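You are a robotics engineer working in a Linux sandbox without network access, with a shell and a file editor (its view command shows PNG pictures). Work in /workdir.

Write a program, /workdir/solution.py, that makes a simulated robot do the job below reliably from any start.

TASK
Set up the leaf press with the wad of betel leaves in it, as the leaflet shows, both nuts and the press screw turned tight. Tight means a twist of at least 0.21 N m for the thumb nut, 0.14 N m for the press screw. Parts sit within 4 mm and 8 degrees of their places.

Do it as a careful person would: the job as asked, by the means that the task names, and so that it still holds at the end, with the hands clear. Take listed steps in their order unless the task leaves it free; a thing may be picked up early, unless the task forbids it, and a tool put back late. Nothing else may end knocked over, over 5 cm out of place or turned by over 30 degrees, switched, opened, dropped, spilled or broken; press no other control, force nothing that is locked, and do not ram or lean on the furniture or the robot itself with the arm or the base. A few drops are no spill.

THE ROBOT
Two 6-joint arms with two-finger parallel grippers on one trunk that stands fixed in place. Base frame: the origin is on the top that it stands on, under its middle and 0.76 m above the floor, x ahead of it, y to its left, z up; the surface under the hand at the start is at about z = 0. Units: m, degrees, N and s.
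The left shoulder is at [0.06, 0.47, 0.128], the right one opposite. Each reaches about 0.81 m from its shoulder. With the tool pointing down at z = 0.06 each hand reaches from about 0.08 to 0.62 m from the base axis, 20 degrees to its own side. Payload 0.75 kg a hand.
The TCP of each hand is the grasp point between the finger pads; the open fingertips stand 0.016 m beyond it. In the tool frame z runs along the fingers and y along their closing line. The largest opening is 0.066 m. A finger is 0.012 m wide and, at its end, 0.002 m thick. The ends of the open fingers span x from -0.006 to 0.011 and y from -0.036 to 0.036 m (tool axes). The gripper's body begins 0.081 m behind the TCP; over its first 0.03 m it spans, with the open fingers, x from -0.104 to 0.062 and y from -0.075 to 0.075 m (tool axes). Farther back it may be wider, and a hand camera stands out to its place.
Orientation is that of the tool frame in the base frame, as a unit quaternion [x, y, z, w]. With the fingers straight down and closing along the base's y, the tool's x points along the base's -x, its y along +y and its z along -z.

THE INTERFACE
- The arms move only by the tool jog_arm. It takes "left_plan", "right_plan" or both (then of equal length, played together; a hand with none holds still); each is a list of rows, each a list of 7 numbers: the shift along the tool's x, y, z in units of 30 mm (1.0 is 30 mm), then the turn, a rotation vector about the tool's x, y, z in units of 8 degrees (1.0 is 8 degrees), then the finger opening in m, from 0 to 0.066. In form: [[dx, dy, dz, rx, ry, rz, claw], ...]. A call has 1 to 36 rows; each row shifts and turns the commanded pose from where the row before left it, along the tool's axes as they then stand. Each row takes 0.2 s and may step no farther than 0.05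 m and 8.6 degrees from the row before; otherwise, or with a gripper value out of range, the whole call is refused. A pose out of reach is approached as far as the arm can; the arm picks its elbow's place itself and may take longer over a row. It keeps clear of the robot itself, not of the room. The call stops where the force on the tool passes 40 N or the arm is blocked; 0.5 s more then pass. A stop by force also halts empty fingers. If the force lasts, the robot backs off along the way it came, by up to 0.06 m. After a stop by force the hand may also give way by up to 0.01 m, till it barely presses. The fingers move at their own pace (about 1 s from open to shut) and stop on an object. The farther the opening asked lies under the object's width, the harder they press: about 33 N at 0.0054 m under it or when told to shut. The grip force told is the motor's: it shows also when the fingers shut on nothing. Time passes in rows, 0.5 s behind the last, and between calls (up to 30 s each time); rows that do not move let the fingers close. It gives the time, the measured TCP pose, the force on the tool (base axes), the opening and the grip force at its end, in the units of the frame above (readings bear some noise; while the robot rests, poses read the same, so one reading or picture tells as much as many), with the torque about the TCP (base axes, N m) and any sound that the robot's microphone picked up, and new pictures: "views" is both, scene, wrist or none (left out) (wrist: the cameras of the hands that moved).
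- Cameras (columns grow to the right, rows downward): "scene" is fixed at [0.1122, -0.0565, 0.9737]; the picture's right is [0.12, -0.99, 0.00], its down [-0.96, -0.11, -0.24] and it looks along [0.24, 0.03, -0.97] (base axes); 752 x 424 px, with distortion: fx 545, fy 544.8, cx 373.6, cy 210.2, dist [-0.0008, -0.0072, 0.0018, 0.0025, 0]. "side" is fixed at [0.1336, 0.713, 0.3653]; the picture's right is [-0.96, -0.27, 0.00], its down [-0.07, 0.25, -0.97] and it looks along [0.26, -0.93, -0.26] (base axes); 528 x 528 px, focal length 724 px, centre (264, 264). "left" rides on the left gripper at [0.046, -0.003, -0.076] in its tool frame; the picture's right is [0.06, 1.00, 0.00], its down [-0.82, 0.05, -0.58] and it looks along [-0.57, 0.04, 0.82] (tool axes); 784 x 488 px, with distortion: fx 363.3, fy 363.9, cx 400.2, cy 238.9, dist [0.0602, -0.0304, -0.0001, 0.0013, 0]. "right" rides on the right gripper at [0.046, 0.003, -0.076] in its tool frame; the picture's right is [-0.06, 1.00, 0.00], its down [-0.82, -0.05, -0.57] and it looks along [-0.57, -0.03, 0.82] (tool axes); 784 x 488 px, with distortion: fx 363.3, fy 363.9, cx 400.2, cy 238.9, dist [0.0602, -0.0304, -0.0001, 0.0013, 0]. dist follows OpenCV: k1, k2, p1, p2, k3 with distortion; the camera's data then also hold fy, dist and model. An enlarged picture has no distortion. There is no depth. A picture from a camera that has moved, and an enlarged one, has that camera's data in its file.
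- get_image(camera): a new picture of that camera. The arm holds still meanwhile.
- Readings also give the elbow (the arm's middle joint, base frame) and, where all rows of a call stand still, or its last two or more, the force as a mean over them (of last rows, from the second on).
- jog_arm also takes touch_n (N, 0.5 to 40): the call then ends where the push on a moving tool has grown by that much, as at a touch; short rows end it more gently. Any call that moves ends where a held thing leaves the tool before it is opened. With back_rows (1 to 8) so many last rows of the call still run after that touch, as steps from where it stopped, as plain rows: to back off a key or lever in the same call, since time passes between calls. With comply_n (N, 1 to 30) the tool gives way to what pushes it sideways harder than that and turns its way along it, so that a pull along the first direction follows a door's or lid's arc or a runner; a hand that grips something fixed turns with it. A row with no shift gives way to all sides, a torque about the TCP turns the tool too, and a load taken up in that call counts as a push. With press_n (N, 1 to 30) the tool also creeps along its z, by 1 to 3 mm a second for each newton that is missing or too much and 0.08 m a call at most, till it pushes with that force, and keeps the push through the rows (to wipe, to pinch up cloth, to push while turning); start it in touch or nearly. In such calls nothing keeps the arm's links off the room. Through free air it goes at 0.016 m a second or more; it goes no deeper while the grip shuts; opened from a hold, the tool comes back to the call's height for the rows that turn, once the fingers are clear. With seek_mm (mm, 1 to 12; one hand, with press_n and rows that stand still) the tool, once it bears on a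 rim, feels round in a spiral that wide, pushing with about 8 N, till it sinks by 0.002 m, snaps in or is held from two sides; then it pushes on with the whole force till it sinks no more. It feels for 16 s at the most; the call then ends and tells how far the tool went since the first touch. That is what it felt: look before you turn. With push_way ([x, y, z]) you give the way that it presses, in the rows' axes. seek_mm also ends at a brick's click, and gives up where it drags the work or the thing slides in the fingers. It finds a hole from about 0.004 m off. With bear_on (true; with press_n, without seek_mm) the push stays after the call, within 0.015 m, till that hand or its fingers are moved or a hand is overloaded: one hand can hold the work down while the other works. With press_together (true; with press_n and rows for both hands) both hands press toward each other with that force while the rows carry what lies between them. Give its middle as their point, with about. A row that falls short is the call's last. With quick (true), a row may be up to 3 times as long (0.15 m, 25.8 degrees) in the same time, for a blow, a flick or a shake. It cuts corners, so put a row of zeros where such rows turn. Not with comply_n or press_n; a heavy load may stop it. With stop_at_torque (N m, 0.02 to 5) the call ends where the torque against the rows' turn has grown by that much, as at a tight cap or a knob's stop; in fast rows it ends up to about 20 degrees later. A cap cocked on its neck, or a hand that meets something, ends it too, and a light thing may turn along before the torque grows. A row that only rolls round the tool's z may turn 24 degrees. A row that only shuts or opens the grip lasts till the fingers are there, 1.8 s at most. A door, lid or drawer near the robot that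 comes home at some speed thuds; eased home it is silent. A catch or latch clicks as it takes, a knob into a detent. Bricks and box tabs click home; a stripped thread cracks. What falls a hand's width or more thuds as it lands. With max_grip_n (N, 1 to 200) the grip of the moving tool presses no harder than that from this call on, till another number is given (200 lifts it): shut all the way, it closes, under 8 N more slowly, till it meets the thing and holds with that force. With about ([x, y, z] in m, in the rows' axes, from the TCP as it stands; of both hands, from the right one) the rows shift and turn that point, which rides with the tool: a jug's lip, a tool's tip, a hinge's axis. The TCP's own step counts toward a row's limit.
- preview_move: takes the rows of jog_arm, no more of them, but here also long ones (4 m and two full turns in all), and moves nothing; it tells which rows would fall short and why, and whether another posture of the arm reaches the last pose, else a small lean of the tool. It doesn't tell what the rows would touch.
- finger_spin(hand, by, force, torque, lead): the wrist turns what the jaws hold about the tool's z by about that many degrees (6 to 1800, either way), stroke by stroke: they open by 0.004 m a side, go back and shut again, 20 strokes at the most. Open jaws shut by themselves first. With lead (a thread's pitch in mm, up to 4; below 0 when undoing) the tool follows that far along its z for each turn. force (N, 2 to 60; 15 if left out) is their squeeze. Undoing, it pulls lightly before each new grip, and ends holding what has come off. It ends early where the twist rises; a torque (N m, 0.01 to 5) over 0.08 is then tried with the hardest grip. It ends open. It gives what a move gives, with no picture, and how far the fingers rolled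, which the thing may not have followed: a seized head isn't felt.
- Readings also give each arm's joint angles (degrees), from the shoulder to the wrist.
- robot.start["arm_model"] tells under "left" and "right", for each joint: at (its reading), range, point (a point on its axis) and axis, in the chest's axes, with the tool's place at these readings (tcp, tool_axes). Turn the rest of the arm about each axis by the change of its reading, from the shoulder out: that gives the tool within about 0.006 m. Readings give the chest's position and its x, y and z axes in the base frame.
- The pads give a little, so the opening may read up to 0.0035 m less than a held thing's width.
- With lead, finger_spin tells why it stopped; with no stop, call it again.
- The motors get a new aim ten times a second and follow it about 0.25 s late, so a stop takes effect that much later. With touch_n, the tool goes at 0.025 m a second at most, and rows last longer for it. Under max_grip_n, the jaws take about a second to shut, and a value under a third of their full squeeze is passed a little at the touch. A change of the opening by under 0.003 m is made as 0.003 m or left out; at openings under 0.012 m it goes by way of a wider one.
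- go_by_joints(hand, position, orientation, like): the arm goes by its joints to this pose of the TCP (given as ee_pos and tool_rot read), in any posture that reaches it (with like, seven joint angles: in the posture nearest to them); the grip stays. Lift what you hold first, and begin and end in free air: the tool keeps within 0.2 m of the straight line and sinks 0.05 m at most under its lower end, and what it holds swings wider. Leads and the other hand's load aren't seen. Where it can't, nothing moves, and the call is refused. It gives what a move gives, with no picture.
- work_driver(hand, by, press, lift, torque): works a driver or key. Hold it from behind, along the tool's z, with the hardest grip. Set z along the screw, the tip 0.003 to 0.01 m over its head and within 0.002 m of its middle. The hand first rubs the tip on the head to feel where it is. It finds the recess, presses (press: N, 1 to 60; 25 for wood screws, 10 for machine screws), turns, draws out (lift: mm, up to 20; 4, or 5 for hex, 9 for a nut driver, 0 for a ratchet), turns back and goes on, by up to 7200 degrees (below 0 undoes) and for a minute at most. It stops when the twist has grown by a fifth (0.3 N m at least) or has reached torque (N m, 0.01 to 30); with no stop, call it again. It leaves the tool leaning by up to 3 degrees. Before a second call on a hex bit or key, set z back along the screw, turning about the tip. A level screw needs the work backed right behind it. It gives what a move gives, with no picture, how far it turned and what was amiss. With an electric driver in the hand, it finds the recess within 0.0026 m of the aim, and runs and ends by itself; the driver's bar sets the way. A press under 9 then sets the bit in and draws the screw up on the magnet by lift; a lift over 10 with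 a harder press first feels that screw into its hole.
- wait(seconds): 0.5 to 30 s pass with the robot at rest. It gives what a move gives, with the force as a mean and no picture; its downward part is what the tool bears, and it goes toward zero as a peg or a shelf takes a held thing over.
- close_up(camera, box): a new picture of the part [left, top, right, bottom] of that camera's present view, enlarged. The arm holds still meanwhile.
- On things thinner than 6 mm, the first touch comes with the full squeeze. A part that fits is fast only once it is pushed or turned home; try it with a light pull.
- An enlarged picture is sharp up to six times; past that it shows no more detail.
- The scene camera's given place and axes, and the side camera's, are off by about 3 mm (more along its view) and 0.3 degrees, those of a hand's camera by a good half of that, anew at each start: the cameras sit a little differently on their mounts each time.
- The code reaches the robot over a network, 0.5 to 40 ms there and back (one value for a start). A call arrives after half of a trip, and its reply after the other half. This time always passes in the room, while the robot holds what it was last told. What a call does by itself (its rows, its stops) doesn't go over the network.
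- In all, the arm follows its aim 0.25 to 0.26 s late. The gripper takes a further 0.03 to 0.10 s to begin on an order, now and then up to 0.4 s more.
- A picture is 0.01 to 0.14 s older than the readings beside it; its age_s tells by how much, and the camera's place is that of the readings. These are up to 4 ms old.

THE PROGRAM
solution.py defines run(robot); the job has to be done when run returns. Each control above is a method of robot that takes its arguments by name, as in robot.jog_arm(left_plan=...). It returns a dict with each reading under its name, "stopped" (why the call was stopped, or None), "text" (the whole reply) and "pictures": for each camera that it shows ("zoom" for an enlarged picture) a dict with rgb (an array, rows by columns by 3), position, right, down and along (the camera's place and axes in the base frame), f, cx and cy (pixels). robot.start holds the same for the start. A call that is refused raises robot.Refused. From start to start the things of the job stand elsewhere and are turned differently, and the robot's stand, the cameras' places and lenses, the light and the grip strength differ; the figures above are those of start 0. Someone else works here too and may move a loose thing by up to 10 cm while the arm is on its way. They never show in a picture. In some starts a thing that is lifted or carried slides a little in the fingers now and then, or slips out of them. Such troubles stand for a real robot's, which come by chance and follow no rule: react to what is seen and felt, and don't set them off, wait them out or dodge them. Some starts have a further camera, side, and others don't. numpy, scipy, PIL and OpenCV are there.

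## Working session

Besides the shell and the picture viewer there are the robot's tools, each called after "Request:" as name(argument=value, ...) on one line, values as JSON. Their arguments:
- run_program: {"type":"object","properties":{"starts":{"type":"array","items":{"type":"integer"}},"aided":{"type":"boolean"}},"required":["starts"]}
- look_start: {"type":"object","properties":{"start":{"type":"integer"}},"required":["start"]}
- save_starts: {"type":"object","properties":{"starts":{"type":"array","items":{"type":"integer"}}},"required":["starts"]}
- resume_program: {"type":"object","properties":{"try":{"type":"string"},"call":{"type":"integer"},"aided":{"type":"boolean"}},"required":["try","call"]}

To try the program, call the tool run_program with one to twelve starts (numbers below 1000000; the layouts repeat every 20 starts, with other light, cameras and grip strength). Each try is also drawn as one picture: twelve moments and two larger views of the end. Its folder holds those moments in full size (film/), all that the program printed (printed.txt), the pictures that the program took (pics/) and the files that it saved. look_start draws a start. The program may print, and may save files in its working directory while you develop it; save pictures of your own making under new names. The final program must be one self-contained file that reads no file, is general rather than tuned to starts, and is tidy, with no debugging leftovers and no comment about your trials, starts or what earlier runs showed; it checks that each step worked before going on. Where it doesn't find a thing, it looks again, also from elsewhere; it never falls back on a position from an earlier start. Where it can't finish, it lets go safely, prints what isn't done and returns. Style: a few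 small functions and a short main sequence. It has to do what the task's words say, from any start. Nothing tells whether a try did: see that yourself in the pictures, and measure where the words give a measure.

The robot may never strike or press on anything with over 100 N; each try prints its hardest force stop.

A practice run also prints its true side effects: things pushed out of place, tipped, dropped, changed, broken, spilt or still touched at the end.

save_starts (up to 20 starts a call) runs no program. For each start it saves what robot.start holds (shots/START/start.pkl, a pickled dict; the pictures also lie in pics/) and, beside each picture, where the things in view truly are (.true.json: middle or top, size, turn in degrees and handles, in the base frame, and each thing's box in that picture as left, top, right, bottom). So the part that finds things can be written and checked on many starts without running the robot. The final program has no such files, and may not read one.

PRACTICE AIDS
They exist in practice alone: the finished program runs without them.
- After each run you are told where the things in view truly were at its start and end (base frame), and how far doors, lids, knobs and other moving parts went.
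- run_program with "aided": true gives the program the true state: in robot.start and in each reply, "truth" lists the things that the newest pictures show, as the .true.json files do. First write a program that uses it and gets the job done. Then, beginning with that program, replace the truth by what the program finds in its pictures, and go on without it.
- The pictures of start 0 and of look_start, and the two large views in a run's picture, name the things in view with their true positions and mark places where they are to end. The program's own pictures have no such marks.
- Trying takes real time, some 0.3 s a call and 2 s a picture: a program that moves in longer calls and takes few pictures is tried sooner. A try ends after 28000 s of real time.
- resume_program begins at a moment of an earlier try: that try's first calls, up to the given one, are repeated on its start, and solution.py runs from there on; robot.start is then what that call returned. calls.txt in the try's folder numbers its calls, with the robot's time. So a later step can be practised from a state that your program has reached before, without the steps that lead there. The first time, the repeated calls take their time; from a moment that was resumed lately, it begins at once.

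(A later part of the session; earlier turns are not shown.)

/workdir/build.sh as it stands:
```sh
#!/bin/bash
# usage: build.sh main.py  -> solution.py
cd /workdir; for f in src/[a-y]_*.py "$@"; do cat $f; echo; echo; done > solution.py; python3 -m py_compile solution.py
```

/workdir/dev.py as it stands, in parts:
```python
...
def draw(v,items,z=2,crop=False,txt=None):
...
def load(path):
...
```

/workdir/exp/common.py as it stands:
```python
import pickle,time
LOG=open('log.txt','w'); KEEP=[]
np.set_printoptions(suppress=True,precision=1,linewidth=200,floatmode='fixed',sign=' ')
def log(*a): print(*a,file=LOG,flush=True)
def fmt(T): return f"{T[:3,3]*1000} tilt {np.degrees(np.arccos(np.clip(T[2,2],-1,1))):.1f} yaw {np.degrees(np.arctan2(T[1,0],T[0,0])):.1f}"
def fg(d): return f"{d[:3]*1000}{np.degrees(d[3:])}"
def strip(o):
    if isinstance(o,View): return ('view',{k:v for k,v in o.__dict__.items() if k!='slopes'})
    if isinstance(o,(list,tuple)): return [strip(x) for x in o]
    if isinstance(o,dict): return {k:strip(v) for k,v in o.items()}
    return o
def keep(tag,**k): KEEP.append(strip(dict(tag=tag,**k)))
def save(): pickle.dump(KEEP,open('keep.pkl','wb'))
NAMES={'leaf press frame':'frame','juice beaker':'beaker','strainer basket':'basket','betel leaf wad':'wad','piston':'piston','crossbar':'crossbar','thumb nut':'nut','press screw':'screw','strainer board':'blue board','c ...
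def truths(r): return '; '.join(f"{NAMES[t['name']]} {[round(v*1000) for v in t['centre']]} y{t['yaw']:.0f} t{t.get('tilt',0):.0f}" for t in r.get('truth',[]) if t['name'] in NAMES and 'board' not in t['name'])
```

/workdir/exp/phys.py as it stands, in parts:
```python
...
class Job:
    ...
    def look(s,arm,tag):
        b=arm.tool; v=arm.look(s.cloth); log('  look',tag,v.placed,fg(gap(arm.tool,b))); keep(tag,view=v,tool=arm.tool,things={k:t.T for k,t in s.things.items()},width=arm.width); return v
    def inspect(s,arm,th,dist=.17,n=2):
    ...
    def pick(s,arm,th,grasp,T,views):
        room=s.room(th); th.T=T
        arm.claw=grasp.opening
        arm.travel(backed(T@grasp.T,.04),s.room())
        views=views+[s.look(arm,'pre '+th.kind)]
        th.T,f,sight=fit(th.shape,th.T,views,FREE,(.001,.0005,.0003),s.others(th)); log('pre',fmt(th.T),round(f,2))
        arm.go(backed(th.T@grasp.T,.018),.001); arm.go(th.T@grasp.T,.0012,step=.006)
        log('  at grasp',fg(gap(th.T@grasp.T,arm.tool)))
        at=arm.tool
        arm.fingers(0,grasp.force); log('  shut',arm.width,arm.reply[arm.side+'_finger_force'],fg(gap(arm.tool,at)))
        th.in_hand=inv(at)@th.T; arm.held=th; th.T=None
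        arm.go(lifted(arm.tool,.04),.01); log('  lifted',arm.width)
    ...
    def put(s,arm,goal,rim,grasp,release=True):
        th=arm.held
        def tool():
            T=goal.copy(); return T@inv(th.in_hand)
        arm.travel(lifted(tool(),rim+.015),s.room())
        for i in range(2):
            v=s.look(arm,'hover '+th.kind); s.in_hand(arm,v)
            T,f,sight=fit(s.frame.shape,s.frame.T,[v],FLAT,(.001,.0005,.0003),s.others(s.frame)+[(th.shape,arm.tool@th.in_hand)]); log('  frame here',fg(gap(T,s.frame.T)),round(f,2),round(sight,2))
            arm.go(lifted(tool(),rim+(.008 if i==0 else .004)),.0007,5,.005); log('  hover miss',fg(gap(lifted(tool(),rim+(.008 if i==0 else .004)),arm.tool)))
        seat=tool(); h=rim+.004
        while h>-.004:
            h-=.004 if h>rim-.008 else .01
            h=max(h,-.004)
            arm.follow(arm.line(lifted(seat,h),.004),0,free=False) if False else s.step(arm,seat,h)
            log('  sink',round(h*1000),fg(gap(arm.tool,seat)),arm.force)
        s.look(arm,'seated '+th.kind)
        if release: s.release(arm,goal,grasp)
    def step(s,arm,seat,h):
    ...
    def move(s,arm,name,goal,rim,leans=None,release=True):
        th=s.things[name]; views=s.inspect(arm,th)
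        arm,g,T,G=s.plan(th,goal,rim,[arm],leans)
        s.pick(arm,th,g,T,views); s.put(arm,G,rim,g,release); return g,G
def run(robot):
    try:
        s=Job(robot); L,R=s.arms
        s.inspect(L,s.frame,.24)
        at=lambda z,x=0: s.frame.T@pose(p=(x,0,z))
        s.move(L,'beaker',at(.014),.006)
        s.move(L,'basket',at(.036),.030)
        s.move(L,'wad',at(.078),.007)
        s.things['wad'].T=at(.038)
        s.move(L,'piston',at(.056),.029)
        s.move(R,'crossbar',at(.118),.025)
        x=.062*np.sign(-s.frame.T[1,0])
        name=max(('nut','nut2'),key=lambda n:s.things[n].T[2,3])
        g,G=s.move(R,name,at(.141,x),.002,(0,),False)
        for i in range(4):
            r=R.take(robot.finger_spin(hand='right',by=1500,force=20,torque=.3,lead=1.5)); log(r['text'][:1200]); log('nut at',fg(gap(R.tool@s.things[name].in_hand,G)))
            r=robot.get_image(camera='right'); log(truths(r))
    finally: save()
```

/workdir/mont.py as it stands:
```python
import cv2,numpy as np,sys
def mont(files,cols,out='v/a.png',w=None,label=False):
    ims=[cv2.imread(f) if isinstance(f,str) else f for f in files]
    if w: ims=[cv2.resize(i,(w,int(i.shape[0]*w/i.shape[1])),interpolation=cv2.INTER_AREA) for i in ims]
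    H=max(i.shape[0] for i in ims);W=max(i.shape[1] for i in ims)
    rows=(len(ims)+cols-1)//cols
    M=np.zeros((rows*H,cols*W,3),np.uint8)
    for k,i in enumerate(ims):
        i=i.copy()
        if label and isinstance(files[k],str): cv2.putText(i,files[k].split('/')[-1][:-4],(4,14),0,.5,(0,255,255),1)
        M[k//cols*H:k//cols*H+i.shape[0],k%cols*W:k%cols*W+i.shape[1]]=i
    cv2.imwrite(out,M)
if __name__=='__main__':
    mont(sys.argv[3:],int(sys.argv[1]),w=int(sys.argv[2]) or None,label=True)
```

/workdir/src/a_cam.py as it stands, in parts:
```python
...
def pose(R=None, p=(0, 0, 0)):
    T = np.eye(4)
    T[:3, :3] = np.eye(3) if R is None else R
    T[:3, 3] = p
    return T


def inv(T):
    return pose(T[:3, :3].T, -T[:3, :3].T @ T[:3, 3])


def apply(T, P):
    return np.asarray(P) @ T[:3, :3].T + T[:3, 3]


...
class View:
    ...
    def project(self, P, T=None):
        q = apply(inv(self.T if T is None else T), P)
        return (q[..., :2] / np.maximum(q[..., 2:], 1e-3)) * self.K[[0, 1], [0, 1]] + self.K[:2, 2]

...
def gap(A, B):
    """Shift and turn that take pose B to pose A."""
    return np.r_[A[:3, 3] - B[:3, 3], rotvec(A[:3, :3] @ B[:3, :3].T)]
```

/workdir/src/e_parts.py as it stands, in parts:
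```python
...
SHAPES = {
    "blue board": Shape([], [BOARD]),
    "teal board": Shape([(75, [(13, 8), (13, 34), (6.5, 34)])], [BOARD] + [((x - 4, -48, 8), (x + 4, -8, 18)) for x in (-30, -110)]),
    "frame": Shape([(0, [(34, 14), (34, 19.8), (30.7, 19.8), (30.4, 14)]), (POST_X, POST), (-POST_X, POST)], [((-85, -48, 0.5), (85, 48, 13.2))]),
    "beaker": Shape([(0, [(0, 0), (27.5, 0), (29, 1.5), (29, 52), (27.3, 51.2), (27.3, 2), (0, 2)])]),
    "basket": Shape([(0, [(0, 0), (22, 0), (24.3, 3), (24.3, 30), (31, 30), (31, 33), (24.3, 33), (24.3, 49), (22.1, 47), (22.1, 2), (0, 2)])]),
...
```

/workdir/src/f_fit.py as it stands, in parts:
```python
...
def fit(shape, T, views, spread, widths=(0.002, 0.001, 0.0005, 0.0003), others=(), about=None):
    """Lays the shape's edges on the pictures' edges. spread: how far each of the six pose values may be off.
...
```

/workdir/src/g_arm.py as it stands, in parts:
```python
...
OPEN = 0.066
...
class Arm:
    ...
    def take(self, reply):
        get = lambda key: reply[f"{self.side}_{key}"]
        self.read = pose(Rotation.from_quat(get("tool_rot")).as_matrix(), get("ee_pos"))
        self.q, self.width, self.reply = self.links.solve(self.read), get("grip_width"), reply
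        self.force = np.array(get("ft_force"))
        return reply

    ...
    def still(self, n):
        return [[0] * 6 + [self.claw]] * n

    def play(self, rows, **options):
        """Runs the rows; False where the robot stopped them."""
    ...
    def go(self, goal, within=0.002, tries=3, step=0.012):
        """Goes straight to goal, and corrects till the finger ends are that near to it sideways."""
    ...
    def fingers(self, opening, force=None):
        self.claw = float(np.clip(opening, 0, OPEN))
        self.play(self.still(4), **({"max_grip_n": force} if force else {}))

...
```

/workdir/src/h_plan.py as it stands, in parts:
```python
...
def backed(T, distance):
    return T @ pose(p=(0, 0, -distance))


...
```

Request:
resume_program(try="011_start3", call=133, aided=true)

```text
start 3: the program ran to its end; ended at 196 s after 5 calls; force stops 0; side effects: none; picture: runs/012_start3/film.png
truly, at the start (base frame, m): leaf press frame middle [0.301, -0.004, 0.072], turned -87.0 degrees; juice beaker middle [0.169, 0.159, 0.034], turned -13.0 degrees; strainer basket middle [0.29, 0.196, 0.033], turned -89.0 degrees; betel leaf wad middle [0.381, 0.227, 0.017], turned -175.0 degrees; piston middle [0.421, 0.168, 0.03], turned -72.0 degrees; crossbar middle [0.235, -0.216, 0.025], turned 0.0 degrees; thumb nut middle [0.263, -0.126, 0.008], turned 175.0 degrees; thumb nut middle [0.437, -0.183, 0.015], turned -162.0 degrees; press screw middle [0.351, -0.145, 0.029], turned 126.0 degrees; strainer board middle [0.315, 0.196, 0.004], turned -89.0 degrees; crossbar board middle [0.305, -0.188, 0.017], turned -90.0 degrees; steel cup of fennel seeds middle [0.33, -0.3, 0.02], turned -90.0 degrees; fresh betel leaf middle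 [0.347, 0.366, 0.005], its own corners [[0.309, 0.405, 0.005], [0.295, 0.356, 0.006], [0.352, 0.34, 0.005], [0.366, 0.387, 0.004]], 100% lying open; steel cup of rock sugar middle [0.42, -0.305, 0.02], turned -90.0 degrees; fresh betel leaf middle [0.271, 0.405, 0.005], its own corners [[0.247, 0.348, 0.004], [0.305, 0.354, 0.005], [0.275, 0.47, 0.004], [0.271, 0.47, 0.004]], 100% lying open; leaflet middle [0.595, -0.076, 0.133], turned -92.0 degrees
truly, at the end (base frame, m): leaf press frame middle [0.301, -0.004, 0.072], turned -87.0 degrees; juice beaker middle [0.302, -0.004, 0.042], turned -39.0 degrees; strainer basket middle [0.301, -0.004, 0.063], turned -131.0 degrees; betel leaf wad middle [0.304, 0.001, 0.059], turned 143.0 degrees; piston middle [0.414, 0.174, 0.03], turned -70.0 degrees; crossbar middle [0.235, -0.216, 0.025], turned 0.0 degrees; thumb nut middle [0.263, -0.126, 0.008], turned 175.0 degrees; thumb nut middle [0.437, -0.183, 0.015], turned -162.0 degrees; press screw middle [0.351, -0.145, 0.029], turned 126.0 degrees; strainer board middle [0.315, 0.196, 0.004], turned -89.0 degrees; fresh betel leaf middle [0.347, 0.366, 0.005], its own corners [[0.309, 0.405, 0.005], [0.295, 0.356, 0.006], [0.352, 0.34, 0.005], [0.366, 0.387, 0.004]], 100% lying open; steel tumbler middle [0.565, 0.365, 0.049], turned -90.0 degrees; glass bowl middle [0.651, 0.248, 0.027], turned 1.0 degrees; steel thali middle [0.32, 0.41, 0.012], turned -90.0 degrees; fresh betel leaf middle [0.271, 0.405, 0.005], its own corners [[0.247, 0.348, 0.004], [0.305, 0.354, 0.005], [0.275, 0.47, 0.004], [0.271, 0.47, 0.004]], 100% lying open; side plate middle [0.26, -0.585, 0.01], turned -90.0 degrees
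 beaker [302, -4, 42] y-39 t0; basket [301, -4, 63] y-131 t0; wad [304, 1, 59] y143 t81; piston [421, 168, 30] y-72 t0; crossbar [235, -216, 25] y0 t0; nut [263, -126, 8] y175 t11; nut [437, -183, 15] y-162 t0; screw [351, -145, 29] y126 t90
clock: 190.2 | left_ee_pos: [0.4144, 0.159, 0.0657] | left_tool_rot: [0.857, 0.514, -0.01, 0.029] | left_ft_force: [-2.5, 2.9, -3.3] | left_moment: [-0.04, -0.12, -0.04] | left_grip_width: 0.0146 | left_finger_force: 22.0 | left_joint angles: [40.4, 25.4, 0.0, 85.8, 2.3, 66.1, -78.6] | left_elbow: [0.199, 0.3521, 0.3739] | right_ee_pos: [0.2444, 
None 0.0146
frame [301, -4, 72] y-87 t0; beaker [302, -4, 42] y-39 t0; basket [301, -4, 63] y-131 t0; wad [304, 1, 59] y143 t81; piston [420, 169, 33] y-72 t1; crossbar [235, -216, 25] y0 t0; nut [263, -126, 8] y175 t11; nut [437, -183, 15] y-162 t0; screw [351, -145, 29] y126 t90
clock: 191.0 | left_ee_pos: [0.4134, 0.1601, 0.0715] | left_tool_rot: [0.857, 0.514, -0.012, 0.024] | left_ft_force: [-0.8, 0.2, -4.3] | left_moment: [0.0, -0.07, -0.02] | left_grip_width: 0.0146 | left_finger_force: 21.7 | left_joint angles: [40.3, 25.1, 0.0, 85.1, 2.3, 67.7, -78.6] | left_elbow: [0.1981, 0.353, 0.374] | right_ee_pos: [0.2444, -
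None 0.0146
frame [301, -4, 72] y-87 t0; beaker [302, -4, 42] y-39 t0; basket [301, -4, 63] y-131 t0; wad [304, 1, 59] y143 t81; piston [418, 170, 39] y-72 t1; crossbar [235, -216, 25] y0 t0; nut [263, -126, 8] y175 t11; nut [437, -183, 15] y-162 t0; screw [351, -145, 29] y126 t90
clock: 192.3 | left_ee_pos: [0.4132, 0.1599, 0.0817] | left_tool_rot: [0.857, 0.515, -0.012, 0.026] | left_ft_force: [3.7, -3.2, 1.6] | left_moment: [0.1, 0.04, 0.01] | left_grip_width: 0.0 | left_finger_force: 16.6 | left_joint angles: [40.3, 24.2, 0.0, 84.4, 2.3, 69.0, -78.6] | left_elbow: [0.195, 0.355, 0.3769] | right_ee_pos: [0.2444, -0.471,
stopped in row 1 (left hand): the held thing left the tool; the commanded pose is now the measured one 0.0
frame [301, -4, 72] y-87 t0; beaker [302, -4, 42] y-39 t0; basket [301, -4, 63] y-131 t0; wad [304, 1, 59] y143 t81; piston [414, 174, 30] y-70 t0; crossbar [235, -216, 25] y0 t0; nut [263, -126, 8] y175 t11; nut [437, -183, 15] y-162 t0; screw [351, -145, 29] y126 t90
frame [301, -4, 72] y-87 t0; beaker [302, -4, 42] y-39 t0; basket [301, -4, 63] y-131 t0; wad [304, 1, 59] y143 t81; piston [414, 174, 30] y-70 t0; crossbar [235, -216, 25] y0 t0; nut [263, -126, 8] y175 t11; nut [437, -183, 15] y-162 t0; screw [351, -145, 29] y126 t90
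```

```bash
cd /workdir && cat > /tmp/w.py <<'EOF'
from dev import *
K=load('runs/011_start3/keep.pkl')
ims=[]
for k in K:
    if 'wad' in k['tag']:
        v=k['view']
        print(k['tag'],v.T[:3,3]*1000,k['things']['wad'] is None)
        if k['things']['wad'] is not None and 'put' not in k['tag']: p=np.array([.378,.225,.017])
        elif 'put' in k['tag']: p=np.array([.299,-.007,.07])
        else: p=apply(k['tool'],(0,0,.018))
        c=v.project(p); h=int(v.K[0,0]*.035/np.linalg.norm(p-v.T[:3,3]))
        im=cv2.getRectSubPix(v.rgb[:,:,::-1],(2*h,2*h),(float(c[0]),float(c[1])))
        ims.append(cv2.resize(im,(330,330),interpolation=cv2.INTER_CUBIC))
mont(ims,4)
EOF
PYTHONPATH=. python3 /tmp/w.py
```

```text
Traceback (most recent call last):
  File "/tmp/w.py", line 1, in <module>
    from dev import *
  File "/workdir/dev.py", line 2, in <module>
    for f in sorted(glob.glob('/workdir/src/[a-y]_*.py')): exec(compile(open(f).read(),f,'exec'))
                                                           ~~~~^^^^^^^^^^^^^^^^^^^^^^^^^^^^^^^^^^
  File "/workdir/src/a_cam.py", line 2, in <module>
    import cv2
ModuleNotFoundError: No module named 'cv2'
```

View /workdir/v/a.png

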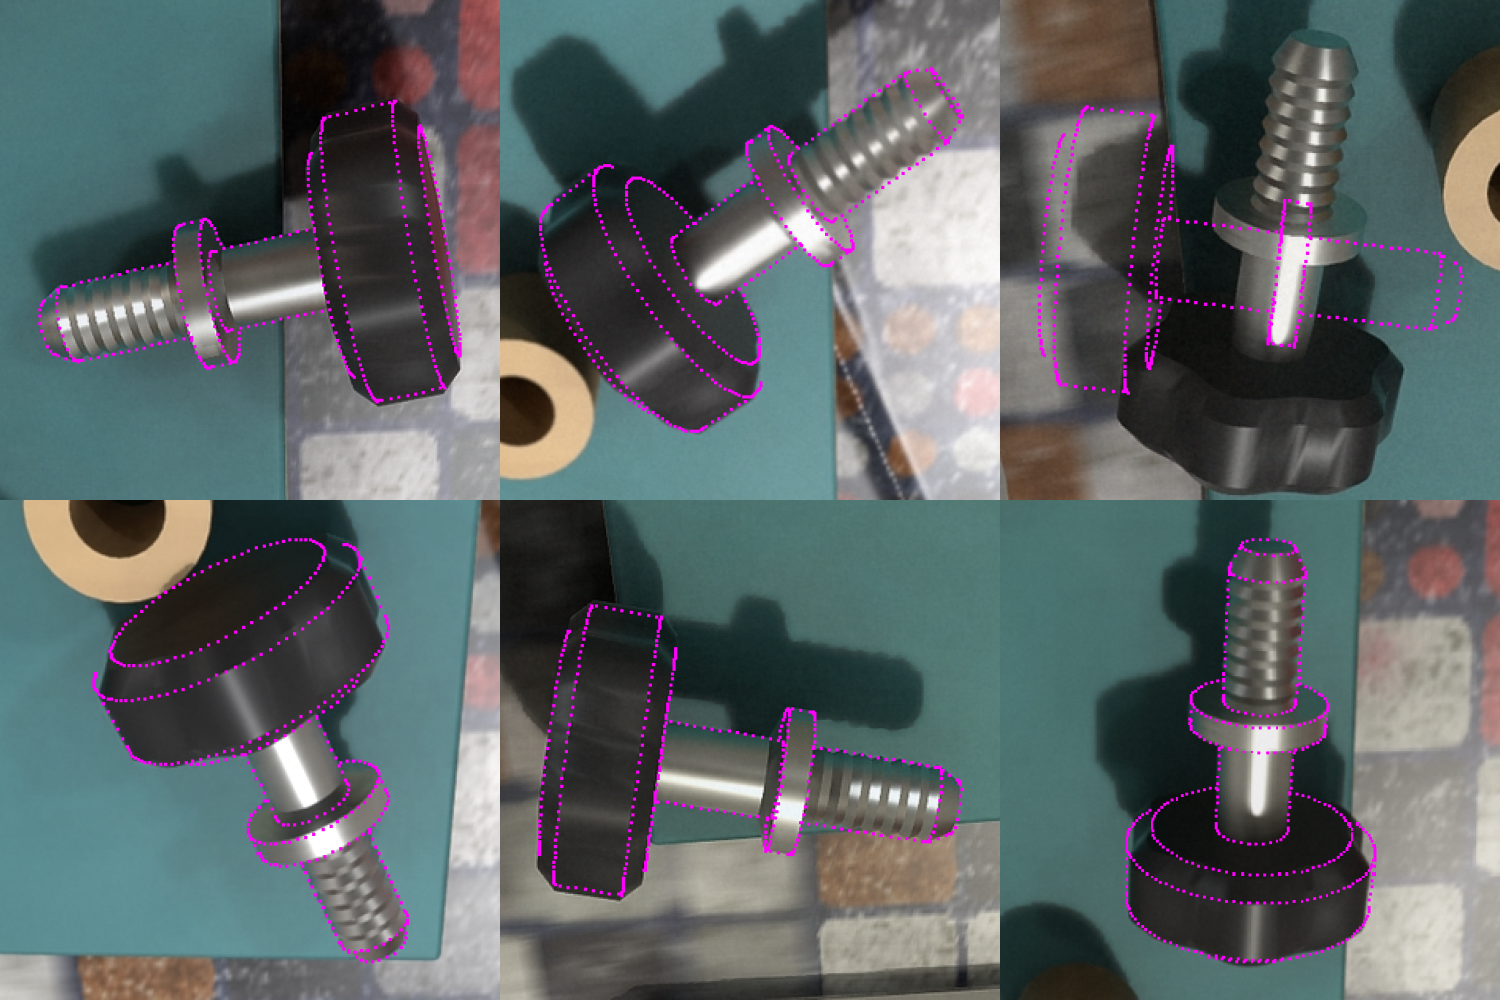

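```bash
cd /workdir && echo $PYTHONPATH; cat > py <<'EOF'
#!/bin/bash
cd /workdir; PYTHONPATH=/workdir:$PYTHONPATH exec python3 "$@"
EOF
chmod +x py; ./py /tmp/w.py
```

```text
inspect wad [ 430.58  296.02  166.86] False
inspect wad [ 365.17  356.88  135.68] False
pre wad [ 403.82  241.23  156.61] False
hover wad [ 332.06   24.56  200.48] True
hover wad [ 327.33   27.59  195.73] True
seated wad [ 329.20   24.24  188.97] True
put wad [ 328.90   23.16  218.97] False
```

View /workdir/v/a.png

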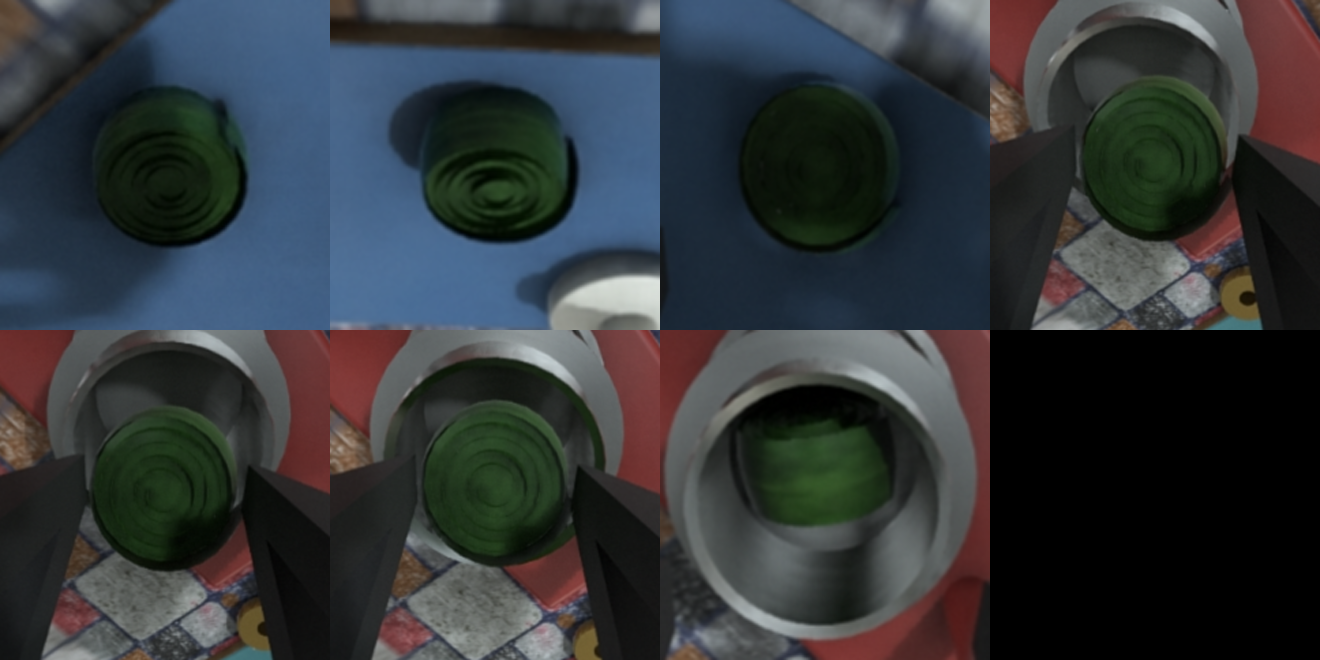

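```bash
cd /workdir && python3 - <<'EOF'
s=open('exp/phys.py').read()
i=s.index('def run(robot):')
open('exp/phys_job.py','w').write(s[:i])
EOF
cat > exp/phys2.py <<'EOF'
def spin(s,arm,th,G,lead,torque,n=3,by=1500):
    for i in range(n):
        r=arm.take(s.robot.finger_spin(hand=arm.side,by=by,force=20,torque=torque,lead=lead)); t=r['text']; log('SPIN',{k:v for k,v in r.items() if k not in('text','pictures','truth') and not k.startswith(('left','right','chest'))}); log(t[t.index('chest axes'):][60:700])
        log('tool at',fg(gap(arm.tool@th.in_hand,G)),arm.width)
        r=s.robot.get_image(camera=arm.side); log(truths(r))
        if 'twist' in t or 'torque' in t: break
    arm.aim=arm.read; arm.claw=min(OPEN,arm.width+.004); arm.held=None; th.T=G
    arm.go(backed(arm.tool,.03),.01); s.look(arm,'spun')
def run(robot):
    try:
        s=Job(robot); L,R=s.arms
        s.inspect(R,s.frame,.24)
        at=lambda z,x=0: s.frame.T@pose(p=(x,0,z))
        s.move(R,'crossbar',at(.118),.025)
        x=.062*np.sign(-s.frame.T[1,0])
        name=max(('nut','nut2'),key=lambda n:s.things[n].T[2,3])
        g,G=s.move(R,name,at(.141,x),.002,(0,),False)
        spin(s,R,s.things[name],G,1.5,.3)
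        s.move(R,'screw',s.things['teal board'].T@pose(p=(.075,0,.010)),.024)
        g,G=s.move(R,'screw',at(.129),.003,(0,),False)
        spin(s,R,s.things['screw'],G,3,.2)
    finally: save()
EOF
./build.sh exp/common.py exp/phys_job.py exp/phys2.py
```

```text
(no output)
```

Request:
run_program(starts=[23], aided=true)

```text
start 23: the program crashed; ended at 81 s after 56 calls; force stops 0; side effects: none; picture: runs/013_start23/film.png
truly, at the start (base frame, m): leaf press frame middle [0.301, -0.004, 0.072], turned -87.0 degrees; juice beaker middle [0.169, 0.159, 0.034], turned -13.0 degrees; strainer basket middle [0.29, 0.196, 0.033], turned -89.0 degrees; betel leaf wad middle [0.381, 0.227, 0.017], turned -175.0 degrees; piston middle [0.421, 0.168, 0.03], turned -72.0 degrees; crossbar middle [0.235, -0.216, 0.025], turned 0.0 degrees; thumb nut middle [0.263, -0.126, 0.008], turned 175.0 degrees; thumb nut middle [0.437, -0.183, 0.015], turned -162.0 degrees; press screw middle [0.351, -0.145, 0.029], turned 126.0 degrees; strainer board middle [0.315, 0.196, 0.004], turned -89.0 degrees; crossbar board middle [0.305, -0.188, 0.017], turned -90.0 degrees; steel cup of fennel seeds middle [0.33, -0.3, 0.02], turned -90.0 degrees; fresh betel leaf middle [0.347, 0.366, 0.005], its own corners [[0.309, 0.405, 0.005], [0.295, 0.356, 0.006], [0.352, 0.34, 0.005], [0.366, 0.387, 0.004]], 100% lying open; steel cup of rock sugar middle [0.42, -0.305, 0.02], turned -90.0 degrees; fresh betel leaf middle [0.271, 0.405, 0.005], its own corners [[0.247, 0.348, 0.004], [0.305, 0.354, 0.005], [0.275, 0.47, 0.004], [0.271, 0.47, 0.004]], 100% lying open; steel thali middle [0.32, 0.41, 0.012], turned -90.0 degrees
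truly, at the end (base frame, m): leaf press frame middle [0.301, -0.004, 0.072], turned -87.0 degrees; juice beaker middle [0.169, 0.159, 0.034], turned -13.0 degrees; strainer basket middle [0.29, 0.196, 0.033], turned -89.0 degrees; betel leaf wad middle [0.381, 0.227, 0.017], turned -175.0 degrees; piston middle [0.421, 0.168, 0.03], turned -72.0 degrees; crossbar middle [0.302, -0.002, 0.15], turned -88.0 degrees; thumb nut middle [0.263, -0.126, 0.008], turned 175.0 degrees; thumb nut middle [0.437, -0.183, 0.015], turned -162.0 degrees; press screw middle [0.352, -0.145, 0.029], turned 34.0 degrees; crossbar board middle [0.305, -0.188, 0.017], turned -90.0 degrees; steel cup of fennel seeds middle [0.33, -0.3, 0.02], turned -90.0 degrees; fresh betel leaf middle [0.271, 0.405, 0.005], its own corners [[0.247, 0.348, 0.004], [0.305, 0.354, 0.005], [0.275, 0.47, 0.004], [0.271, 0.47, 0.004]], 100% lying open; steel thali middle [0.32, 0.41, 0.012], turned -90.0 degrees; fresh betel leaf middle [0.349, 0.444, 0.005], its own corners [[0.291, 0.461, 0.004], [0.306, 0.402, 0.006], [0.362, 0.412, 0.005], [0.345, 0.479, 0.004]], 100% lying open; fresh betel leaf middle [0.347, 0.366, 0.005], its own corners [[0.309, 0.405, 0.005], [0.295, 0.356, 0.006], [0.352, 0.34, 0.005], [0.366, 0.387, 0.004]], 100% lying open; steel cup of rock sugar middle [0.42, -0.305, 0.02], turned -90.0 degrees
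Traceback (most recent call last):
  File "solution.py", line 1057, in run
    g,G=s.move(R,name,at(.141,x),.002,(0,),False)
        ~~~~~~^^^^^^^^^^^^^^^^^^^^^^^^^^^^^^^^^^^
  File "solution.py", line 1037, in move
    arm,g,T,G=s.plan(th,goal,rim,[arm],leans)
              ~~~~~~^^^^^^^^^^^^^^^^^^^^^^^^^
  File "solution.py", line 1034, in plan
    log('plan',th.kind,best[0],best[1].side,best[2].lean,fmt(best[3]),fmt(best[4])); return best[1:]
                               ~~~~^^^
IndexError: tuple index out of range
```

```bash
cd /workdir && cat runs/013_start23/log.txt | cut -c1-250
```

```text
blue board [318.3 198.5  -0.0] tilt 0.0 yaw -179.0 0.74
teal board [ 307.1 -186.3   -0.0] tilt 0.0 yaw -0.2 0.6
frame [304.8  -2.0   0.2] tilt 0.0 yaw 92.3 0.45
crossbar [ 238.2 -215.2   12.8] tilt 4.8 yaw -0.2 0.71
basket [ 294.1  199.2    6.3] tilt 1.1 yaw -0.0 0.61
beaker [ 173.1  162.0    5.7] tilt 0.8 yaw -0.1 0.61
piston [ 427.7  172.1    2.9] tilt 0.4 yaw -0.0 0.58
wad [ 387.6  229.6    3.7] tilt 2.7 yaw -0.2 0.42
screw [ 333.6 -121.3   24.2] tilt 87.0 yaw -47.0 0.19
nut [ 264.2 -125.9    5.5] tilt 12.1 yaw 0.4 0.7
nut2 [ 441.7 -181.7    4.9] tilt 3.5 yaw 0.7 0.7
  look inspect frame True [-2.8  3.4  4.8][ 3.8  2.7 -1.3]
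  look inspect frame True [-1.0  1.3  1.6][ 0.1 -0.3  0.1]
inspect frame [303.7  -1.5   0.2] tilt 0.0 yaw 92.2 0.44 1.0 0.85
  look inspect crossbar True [-0.9  0.5  0.7][ 0.1  0.1  0.1]
  look inspect crossbar True [ 0.5  0.5 -0.7][-0.3 -0.0 -0.0]
inspect crossbar [ 236.9 -213.8   17.0] tilt 1.0 yaw -0.2 0.65 1.0 0.61
plan crossbar 0.17751635600133464 right 15 [ 236.9 -213.8   17.0] tilt 1.0 yaw -0.2 [303.7  -1.5 118.2] tilt 0.0 yaw -87.8
  look pre crossbar True [ 0.2 -0.9 -0.8][ 0.0  0.0 -0.1]
pre [ 236.8 -213.8   17.0] tilt 1.0 yaw -0.3 0.66
  at grasp [ 1.2  1.5 -0.0][ 0.2 -0.2 -0.0]
  shut 0.0299 32.5 [ 0.5  0.2  0.0][ 0.2 -0.2 -0.3]
  lifted 0.0299
  look hover crossbar True [ 1.3 -1.6  0.5][-0.0  0.1 -0.1]
  in hand [ 0.5 -1.4 -0.3][-1.0  0.7 -0.4] 0.54 0.69
  frame here [-0.0 -0.3 -0.0][-0.0 -0.0 -0.1] 0.73 0.09
  hover miss [ 2.0  4.1  5.9][ 1.0 -0.5  0.2]
  look hover crossbar True [ 0.1  0.1  0.1][ 0.0 -0.0  0.1]
  in hand [-0.3  0.0  0.6][-0.3 -0.4 -0.2] 0.6 0.69
  frame here [ 0.3 -0.4 -0.0][-0.0 -0.0 -0.0] 0.64 0.15
  hover miss [ 1.3 -0.5 -2.9][-0.0 -0.2  0.1]
  sink 25 [  0.3   2.0  30.3][ 0.5 -0.1 -0.2] [ 5.5 10.1 -1.6]
  sink 21 [  0.5   1.4  25.8][ 0.4 -0.2 -0.3] [ 6.2 10.2 -2.0]
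  sink 17 [  0.4   1.1  24.2][ 0.9 -0.4 -0.4] [  6.3  10.3   0.7]
  sink 7 [  0.3   0.9  24.1][ 2.1 -1.0 -0.3] [ 3.6  7.4  5.3]
  sink -3 [  0.3   0.7  23.8][ 3.0 -1.3 -0.3] [  1.1   3.6  10.8]
  sink -4 [  0.3   0.7  23.8][ 3.0 -1.4 -0.3] [-0.1  2.6 11.9]
  look seated crossbar True [-0.2 -0.1 -0.1][ 0.1  0.1 -0.0]
  relaxed [  0.3   1.8  24.1][ 3.3 -1.2 -0.3]
  look put crossbar True [ 0.4 -0.1  0.0][ 0.0 -0.0 -0.1]
after [-2.5 -1.1 -0.5][-1.2 -1.1 -0.5] 0.24 0.76
TRUTH frame [301, -4, 72] y-87 t0; beaker [169, 159, 34] y-13 t0; basket [290, 196, 33] y-89 t0; wad [381, 227, 17] y-175 t0; piston [421, 168, 30] y-72 t0; crossbar [302, -2, 150] y-88 t0; nut [263, -126, 8] y175 t10; nut [437, -183, 15] y-162 t0; s
  look inspect nut True [-1.5  1.9  0.7][ 0.2  0.1  0.1]
  look inspect nut True [-1.1  0.5  0.4][-0.1 -0.4  0.1]
inspect nut [ 265.2 -125.8    1.6] tilt 10.8 yaw 0.2 0.68 1.0 0.89
```

View /workdir/runs/013_start23/film.png

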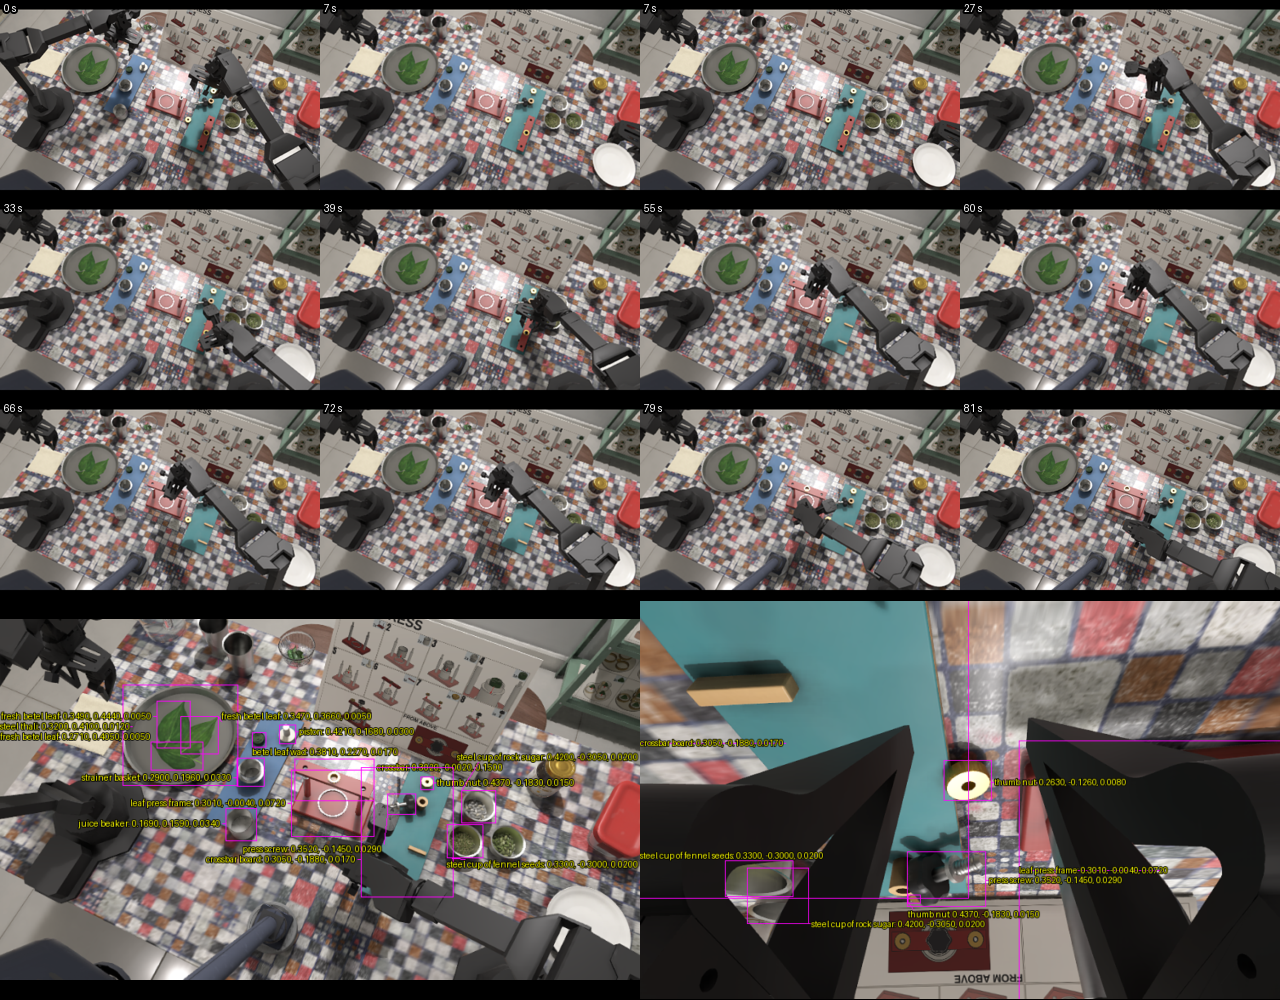

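```bash
cd /workdir && cat > /tmp/w.py <<'EOF'
from dev import *
K=load('runs/013_start23/keep.pkl')
ims=[]
for k in K:
    if k['tag'] in('hover crossbar','seated crossbar','put crossbar'):
        v=k['view']; F=k['things']['frame']
        T=F@pose(p=(0,0,.143)); 
        T,f,s=fit(SHAPES['crossbar'],F@pose(p=(0,0,.148)),[v],[.01]*3+[.1]*3,(.004,.002,.001,.0005,.0003))
        print(k['tag'],gap(T,F)[:3]*1000,np.degrees(gap(T,F)[3:]),f,[apply(inv(F)@T,(x,0,0))*1000 for x in (.062,-.062)])
        ims.append(draw(v,[(SHAPES['frame'],F)],1))
mont(ims,2)
EOF
./py /tmp/w.py
```

```text
hover crossbar [  4.60  -1.19 156.91] [ 7.58 -4.22 -1.68] 0.44930319373225247 [array([ 60.09,  -6.06, 164.98]), array([-62.82,  -3.06, 148.85])]
hover crossbar [ -2.01  -4.41 144.43] [-1.36  0.08  0.02] 0.6415922956946445 [array([  57.65,    2.20,  142.96]), array([-66.31,   2.16, 145.90])]
seated crossbar [   1.44    0.76  143.55] [-2.65 -4.38  0.10] 0.50226297613585 [array([ 62.63,  -1.47, 140.51]), array([-61.22,  -1.46, 146.60])]
put crossbar [   0.76    1.58  143.46] [ 1.41 -1.07 -0.40] 0.6004400029512188 [array([ 63.53,  -1.24, 144.94]), array([-60.43,  -0.41, 141.97])]
```

View /workdir/v/a.png

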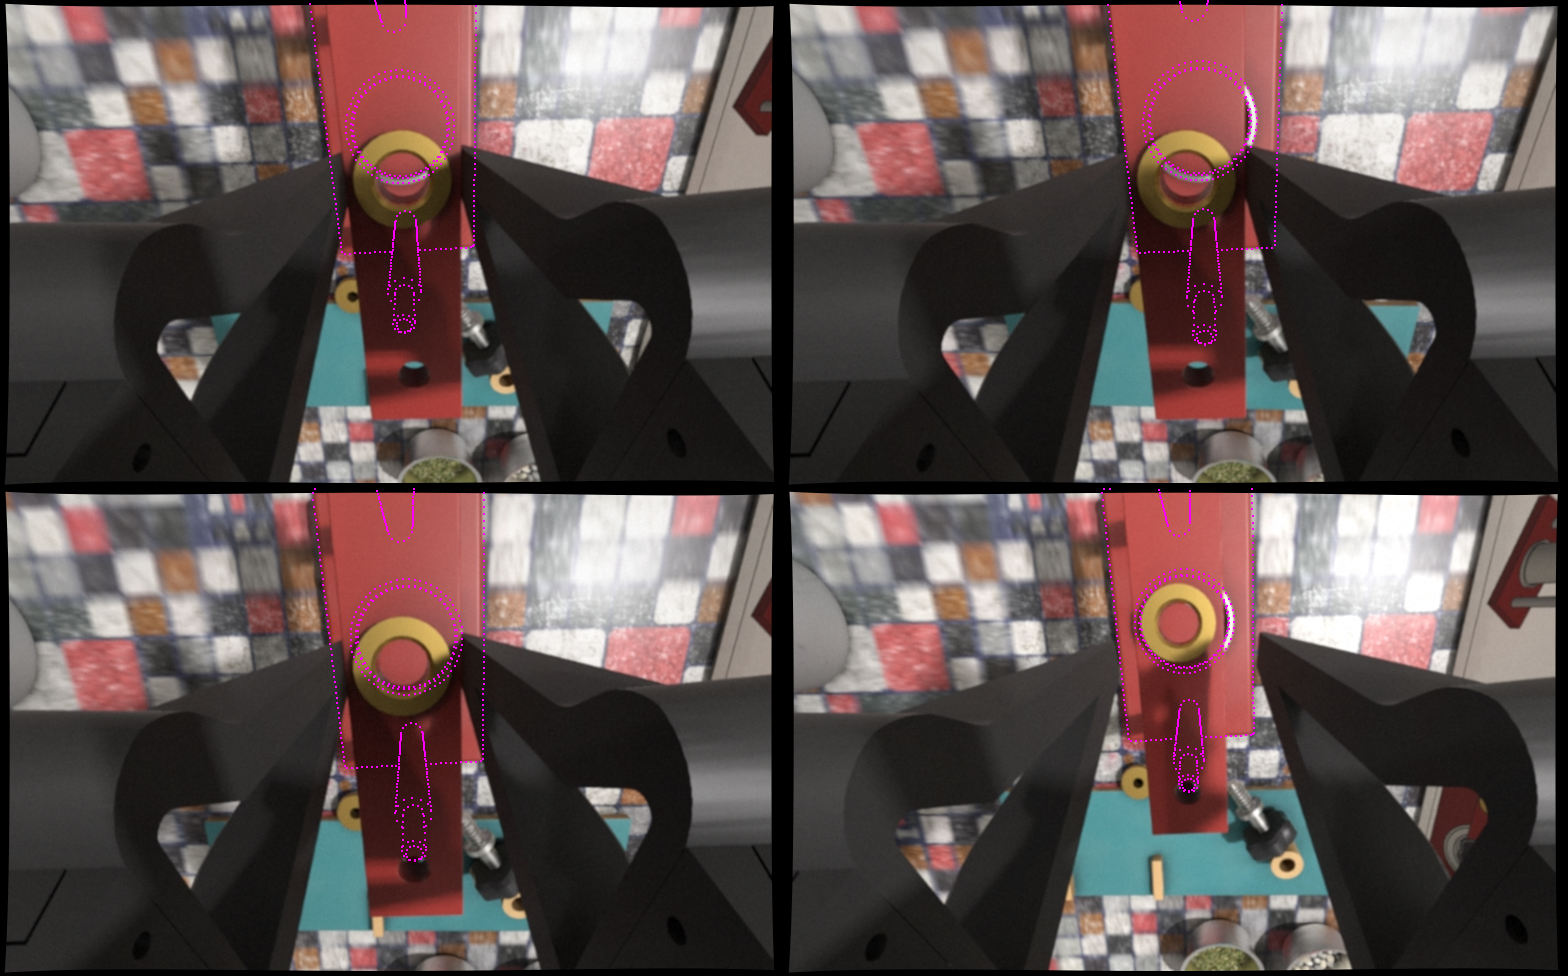

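```bash
cd /workdir && tail -24 runs/013_start23/calls.txt | tr '\n' ';'; cat > exp/t1.py <<'EOF'
def brief(r,side='right'):
    t=r['text']; i=t.index('chest axes'); extra=' | '.join(t[i:].split('\n')[1:])
    print(r['clock'],r[side+'_ee_pos'],r[side+'_ft_force'],r[side+'_grip_width'],r['stopped'],extra[:500]); 
def only(r,*names): print('   ','; '.join(s for s in truths(r).split('; ') if s.split()[0] in names))
def run(robot):
    brief(robot.start)
    r=robot.jog_arm(right_plan=[[0]*7]*4,press_n=6,seek_mm=4,push_way=[0.26,0,0.966],views='wrist'); brief(r); only(r,'frame','crossbar')
    print([k for k in r if not k.startswith(('left','right'))])
    r=robot.wait(seconds=1); brief(r)
EOF
./build.sh exp/common.py exp/t1.py; python3 - <<'EOF'
import json,numpy as np
from scipy.spatial.transform import Rotation
j=json.load(open('/workdir/runs/013_start23/pics/'+sorted(__import__('os').listdir('/workdir/runs/013_start23/pics'))[-8])); print(j)
EOF
ls runs/013_start23/pics | tail -14 | tr '\n' ' '
```

```text
33 59.3 s jog_arm;34 60.4 s jog_arm;35 60.4 s get_image;36 62.1 s jog_arm;37 63.2 s jog_arm;38 64.1 s jog_arm;39 65.0 s jog_arm;40 65.9 s jog_arm;41 66.7 s jog_arm;42 67.4 s jog_arm;43 68.1 s jog_arm;44 68.9 s jog_arm;45 69.6 s jog_arm;46 70.3 s jog_arm;47 70.3 s get_image;48 71.5 s jog_arm;49 73.0 s jog_arm;50 74.4 s jog_arm;51 74.4 s get_image;52 74.9 s get_image;53 78.5 s jog_arm;54 78.5 s get_image;55 81.3 s jog_arm;56 81.3 s get_image;{'position': [0.3041, 0.0072, 0.2695], 'right': [0.9993, 0.0057, 0.0354], 'down': [-0.0068, -0.9385, 0.3452], 'along': [0.0352, -0.3453, -0.9378], 'f': 363.3, 'cx': 400.2, 'cy': 238.9, 'fy': 363.9, 'dist': [0.0602, -0.0304, -0.0001, 0.0013, 0], 'model': 'radial', 'age_s': 0.042}
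035_right.json 035_right.png 042_right.json 042_right.png 055_right.json 055_right.png 060_right.json 060_right.png 061_right.json 061_right.png 064_right.json 064_right.png 066_right.json 066_right.png 
```

```bash
cd /workdir && sed -i 's/push_way=\[0.26/push_way=[-0.26/' exp/t1.py && ./build.sh exp/common.py exp/t1.py
```

```text
(no output)
```

Request:
resume_program(try="013_start23", call=43, aided=true)

```text
start 23: the program ran to its end; ended at 77 s after 2 calls; force stops 0; side effects: press bar is still touched; picture: runs/014_start23/film.png
truly, at the start (base frame, m): leaf press frame middle [0.301, -0.004, 0.072], turned -87.0 degrees; juice beaker middle [0.169, 0.159, 0.034], turned -13.0 degrees; strainer basket middle [0.29, 0.196, 0.033], turned -89.0 degrees; betel leaf wad middle [0.381, 0.227, 0.017], turned -175.0 degrees; piston middle [0.421, 0.168, 0.03], turned -72.0 degrees; crossbar middle [0.235, -0.216, 0.025], turned 0.0 degrees; thumb nut middle [0.263, -0.126, 0.008], turned 175.0 degrees; thumb nut middle [0.437, -0.183, 0.015], turned -162.0 degrees; press screw middle [0.351, -0.145, 0.029], turned 126.0 degrees; strainer board middle [0.315, 0.196, 0.004], turned -89.0 degrees; crossbar board middle [0.305, -0.188, 0.017], turned -90.0 degrees; steel cup of fennel seeds middle [0.33, -0.3, 0.02], turned -90.0 degrees; fresh betel leaf middle [0.347, 0.366, 0.005], its own corners [[0.309, 0.405, 0.005], [0.295, 0.356, 0.006], [0.352, 0.34, 0.005], [0.366, 0.387, 0.004]], 100% lying open; steel cup of rock sugar middle [0.42, -0.305, 0.02], turned -90.0 degrees; fresh betel leaf middle [0.271, 0.405, 0.005], its own corners [[0.247, 0.348, 0.004], [0.305, 0.354, 0.005], [0.275, 0.47, 0.004], [0.271,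 0.47, 0.004]], 100% lying open; steel thali middle [0.32, 0.41, 0.012], turned -90.0 degrees
truly, at the end (base frame, m): leaf press frame middle [0.301, -0.004, 0.072], turned -87.0 degrees; juice beaker middle [0.169, 0.159, 0.034], turned -13.0 degrees; strainer basket middle [0.29, 0.196, 0.033], turned -89.0 degrees; betel leaf wad middle [0.381, 0.227, 0.017], turned -175.0 degrees; piston middle [0.421, 0.168, 0.03], turned -72.0 degrees; crossbar middle [0.301, -0.005, 0.124], turned -88.0 degrees; thumb nut middle [0.263, -0.126, 0.008], turned 175.0 degrees; thumb nut middle [0.437, -0.183, 0.015], turned -162.0 degrees; press screw middle [0.352, -0.145, 0.029], turned 34.0 degrees; crossbar board middle [0.305, -0.188, 0.017], turned -90.0 degrees; strainer board middle [0.315, 0.196, 0.004], turned -89.0 degrees; fresh betel leaf middle [0.271, 0.405, 0.005], its own corners [[0.247, 0.348, 0.004], [0.305, 0.354, 0.005], [0.275, 0.47, 0.004], [0.271, 0.47, 0.004]], 100% lying open; steel thali middle [0.32, 0.41, 0.012], turned -90.0 degrees; fresh betel leaf middle [0.349, 0.444, 0.005], its own corners [[0.291, 0.461, 0.004], [0.306, 0.402, 0.006], [0.362, 0.412, 0.005], [0.345, 0.479, 0.004]], 100% lying open; fresh betel leaf middle [0.347, 0.366, 0.005], its own corners [[0.309, 0.405, 0.005], [0.295, 0.356, 0.006], [0.352, 0.34, 0.005], [0.366, 0.387, 0.004]], 100% lying open; leaflet middle [0.595, -0.076, 0.133], turned -92.0 degrees
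68.1 [0.3055, -0.0089, 0.1532] [5.2, 10.4, 0.0] 0.0299 None 
75.6 [0.3029, -0.0127, 0.1263] [-0.4, -2.2, -1.2] 0.0299 stopped in row 4 (right hand): it sank and bears again, or is held from two sides; the commanded pose is now the measured one stopped in row 4 (right hand): it sank and bears again, or is held from two sides; the commanded pose is now the measured one
    frame [301, -4, 72] y-87 t0; crossbar [301, -5, 124] y-88 t0
['stopped', 'text', 'clock', 'the right tool went since the first touch', 'chest position', 'chest axes', 'stopped in row 4 (right hand)', 'truth', 'pictures']
77.1 [0.3029, -0.0127, 0.1263] [-0.7, -1.3, -1.6] 0.0299 None
```

```bash
cd /workdir && python3 - <<'EOF'
s=open('exp/phys_job.py').read()
s=s.replace("""        s.look(arm,'seated '+th.kind)
""","""        if th.kind in('crossbar','nut','screw') and gap(arm.tool,seat)[2]>(.006 if th.kind=='crossbar' else -1):
            ok=arm.play(arm.still(4),press_n=6,seek_mm=4,push_way=[float(v) for v in -arm.tool[2,:3]]); r=arm.reply
            log('  seek',r['stopped'],r.get('the right tool went since the first touch'),fg(gap(arm.tool,seat)))
        s.look(arm,'seated '+th.kind); log(truths(s.robot.get_image(camera=arm.side)))
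""")
s=s.replace("""        arm.fingers(0,grasp.force);""","""        arm.fingers(0,grasp.force);""")
open('exp/phys_job.py','w').write(s)
s=open('exp/phys2.py').read()
s=s.replace("key=lambda n:s.things[n].T[2,3]","key=lambda n:s.things[n].T[0,3]").replace("at(.118)","at(.117)")
open('exp/phys2.py','w').write(s)
EOF
./build.sh exp/common.py exp/phys_job.py exp/phys2.py
```

```text
(no output)
```

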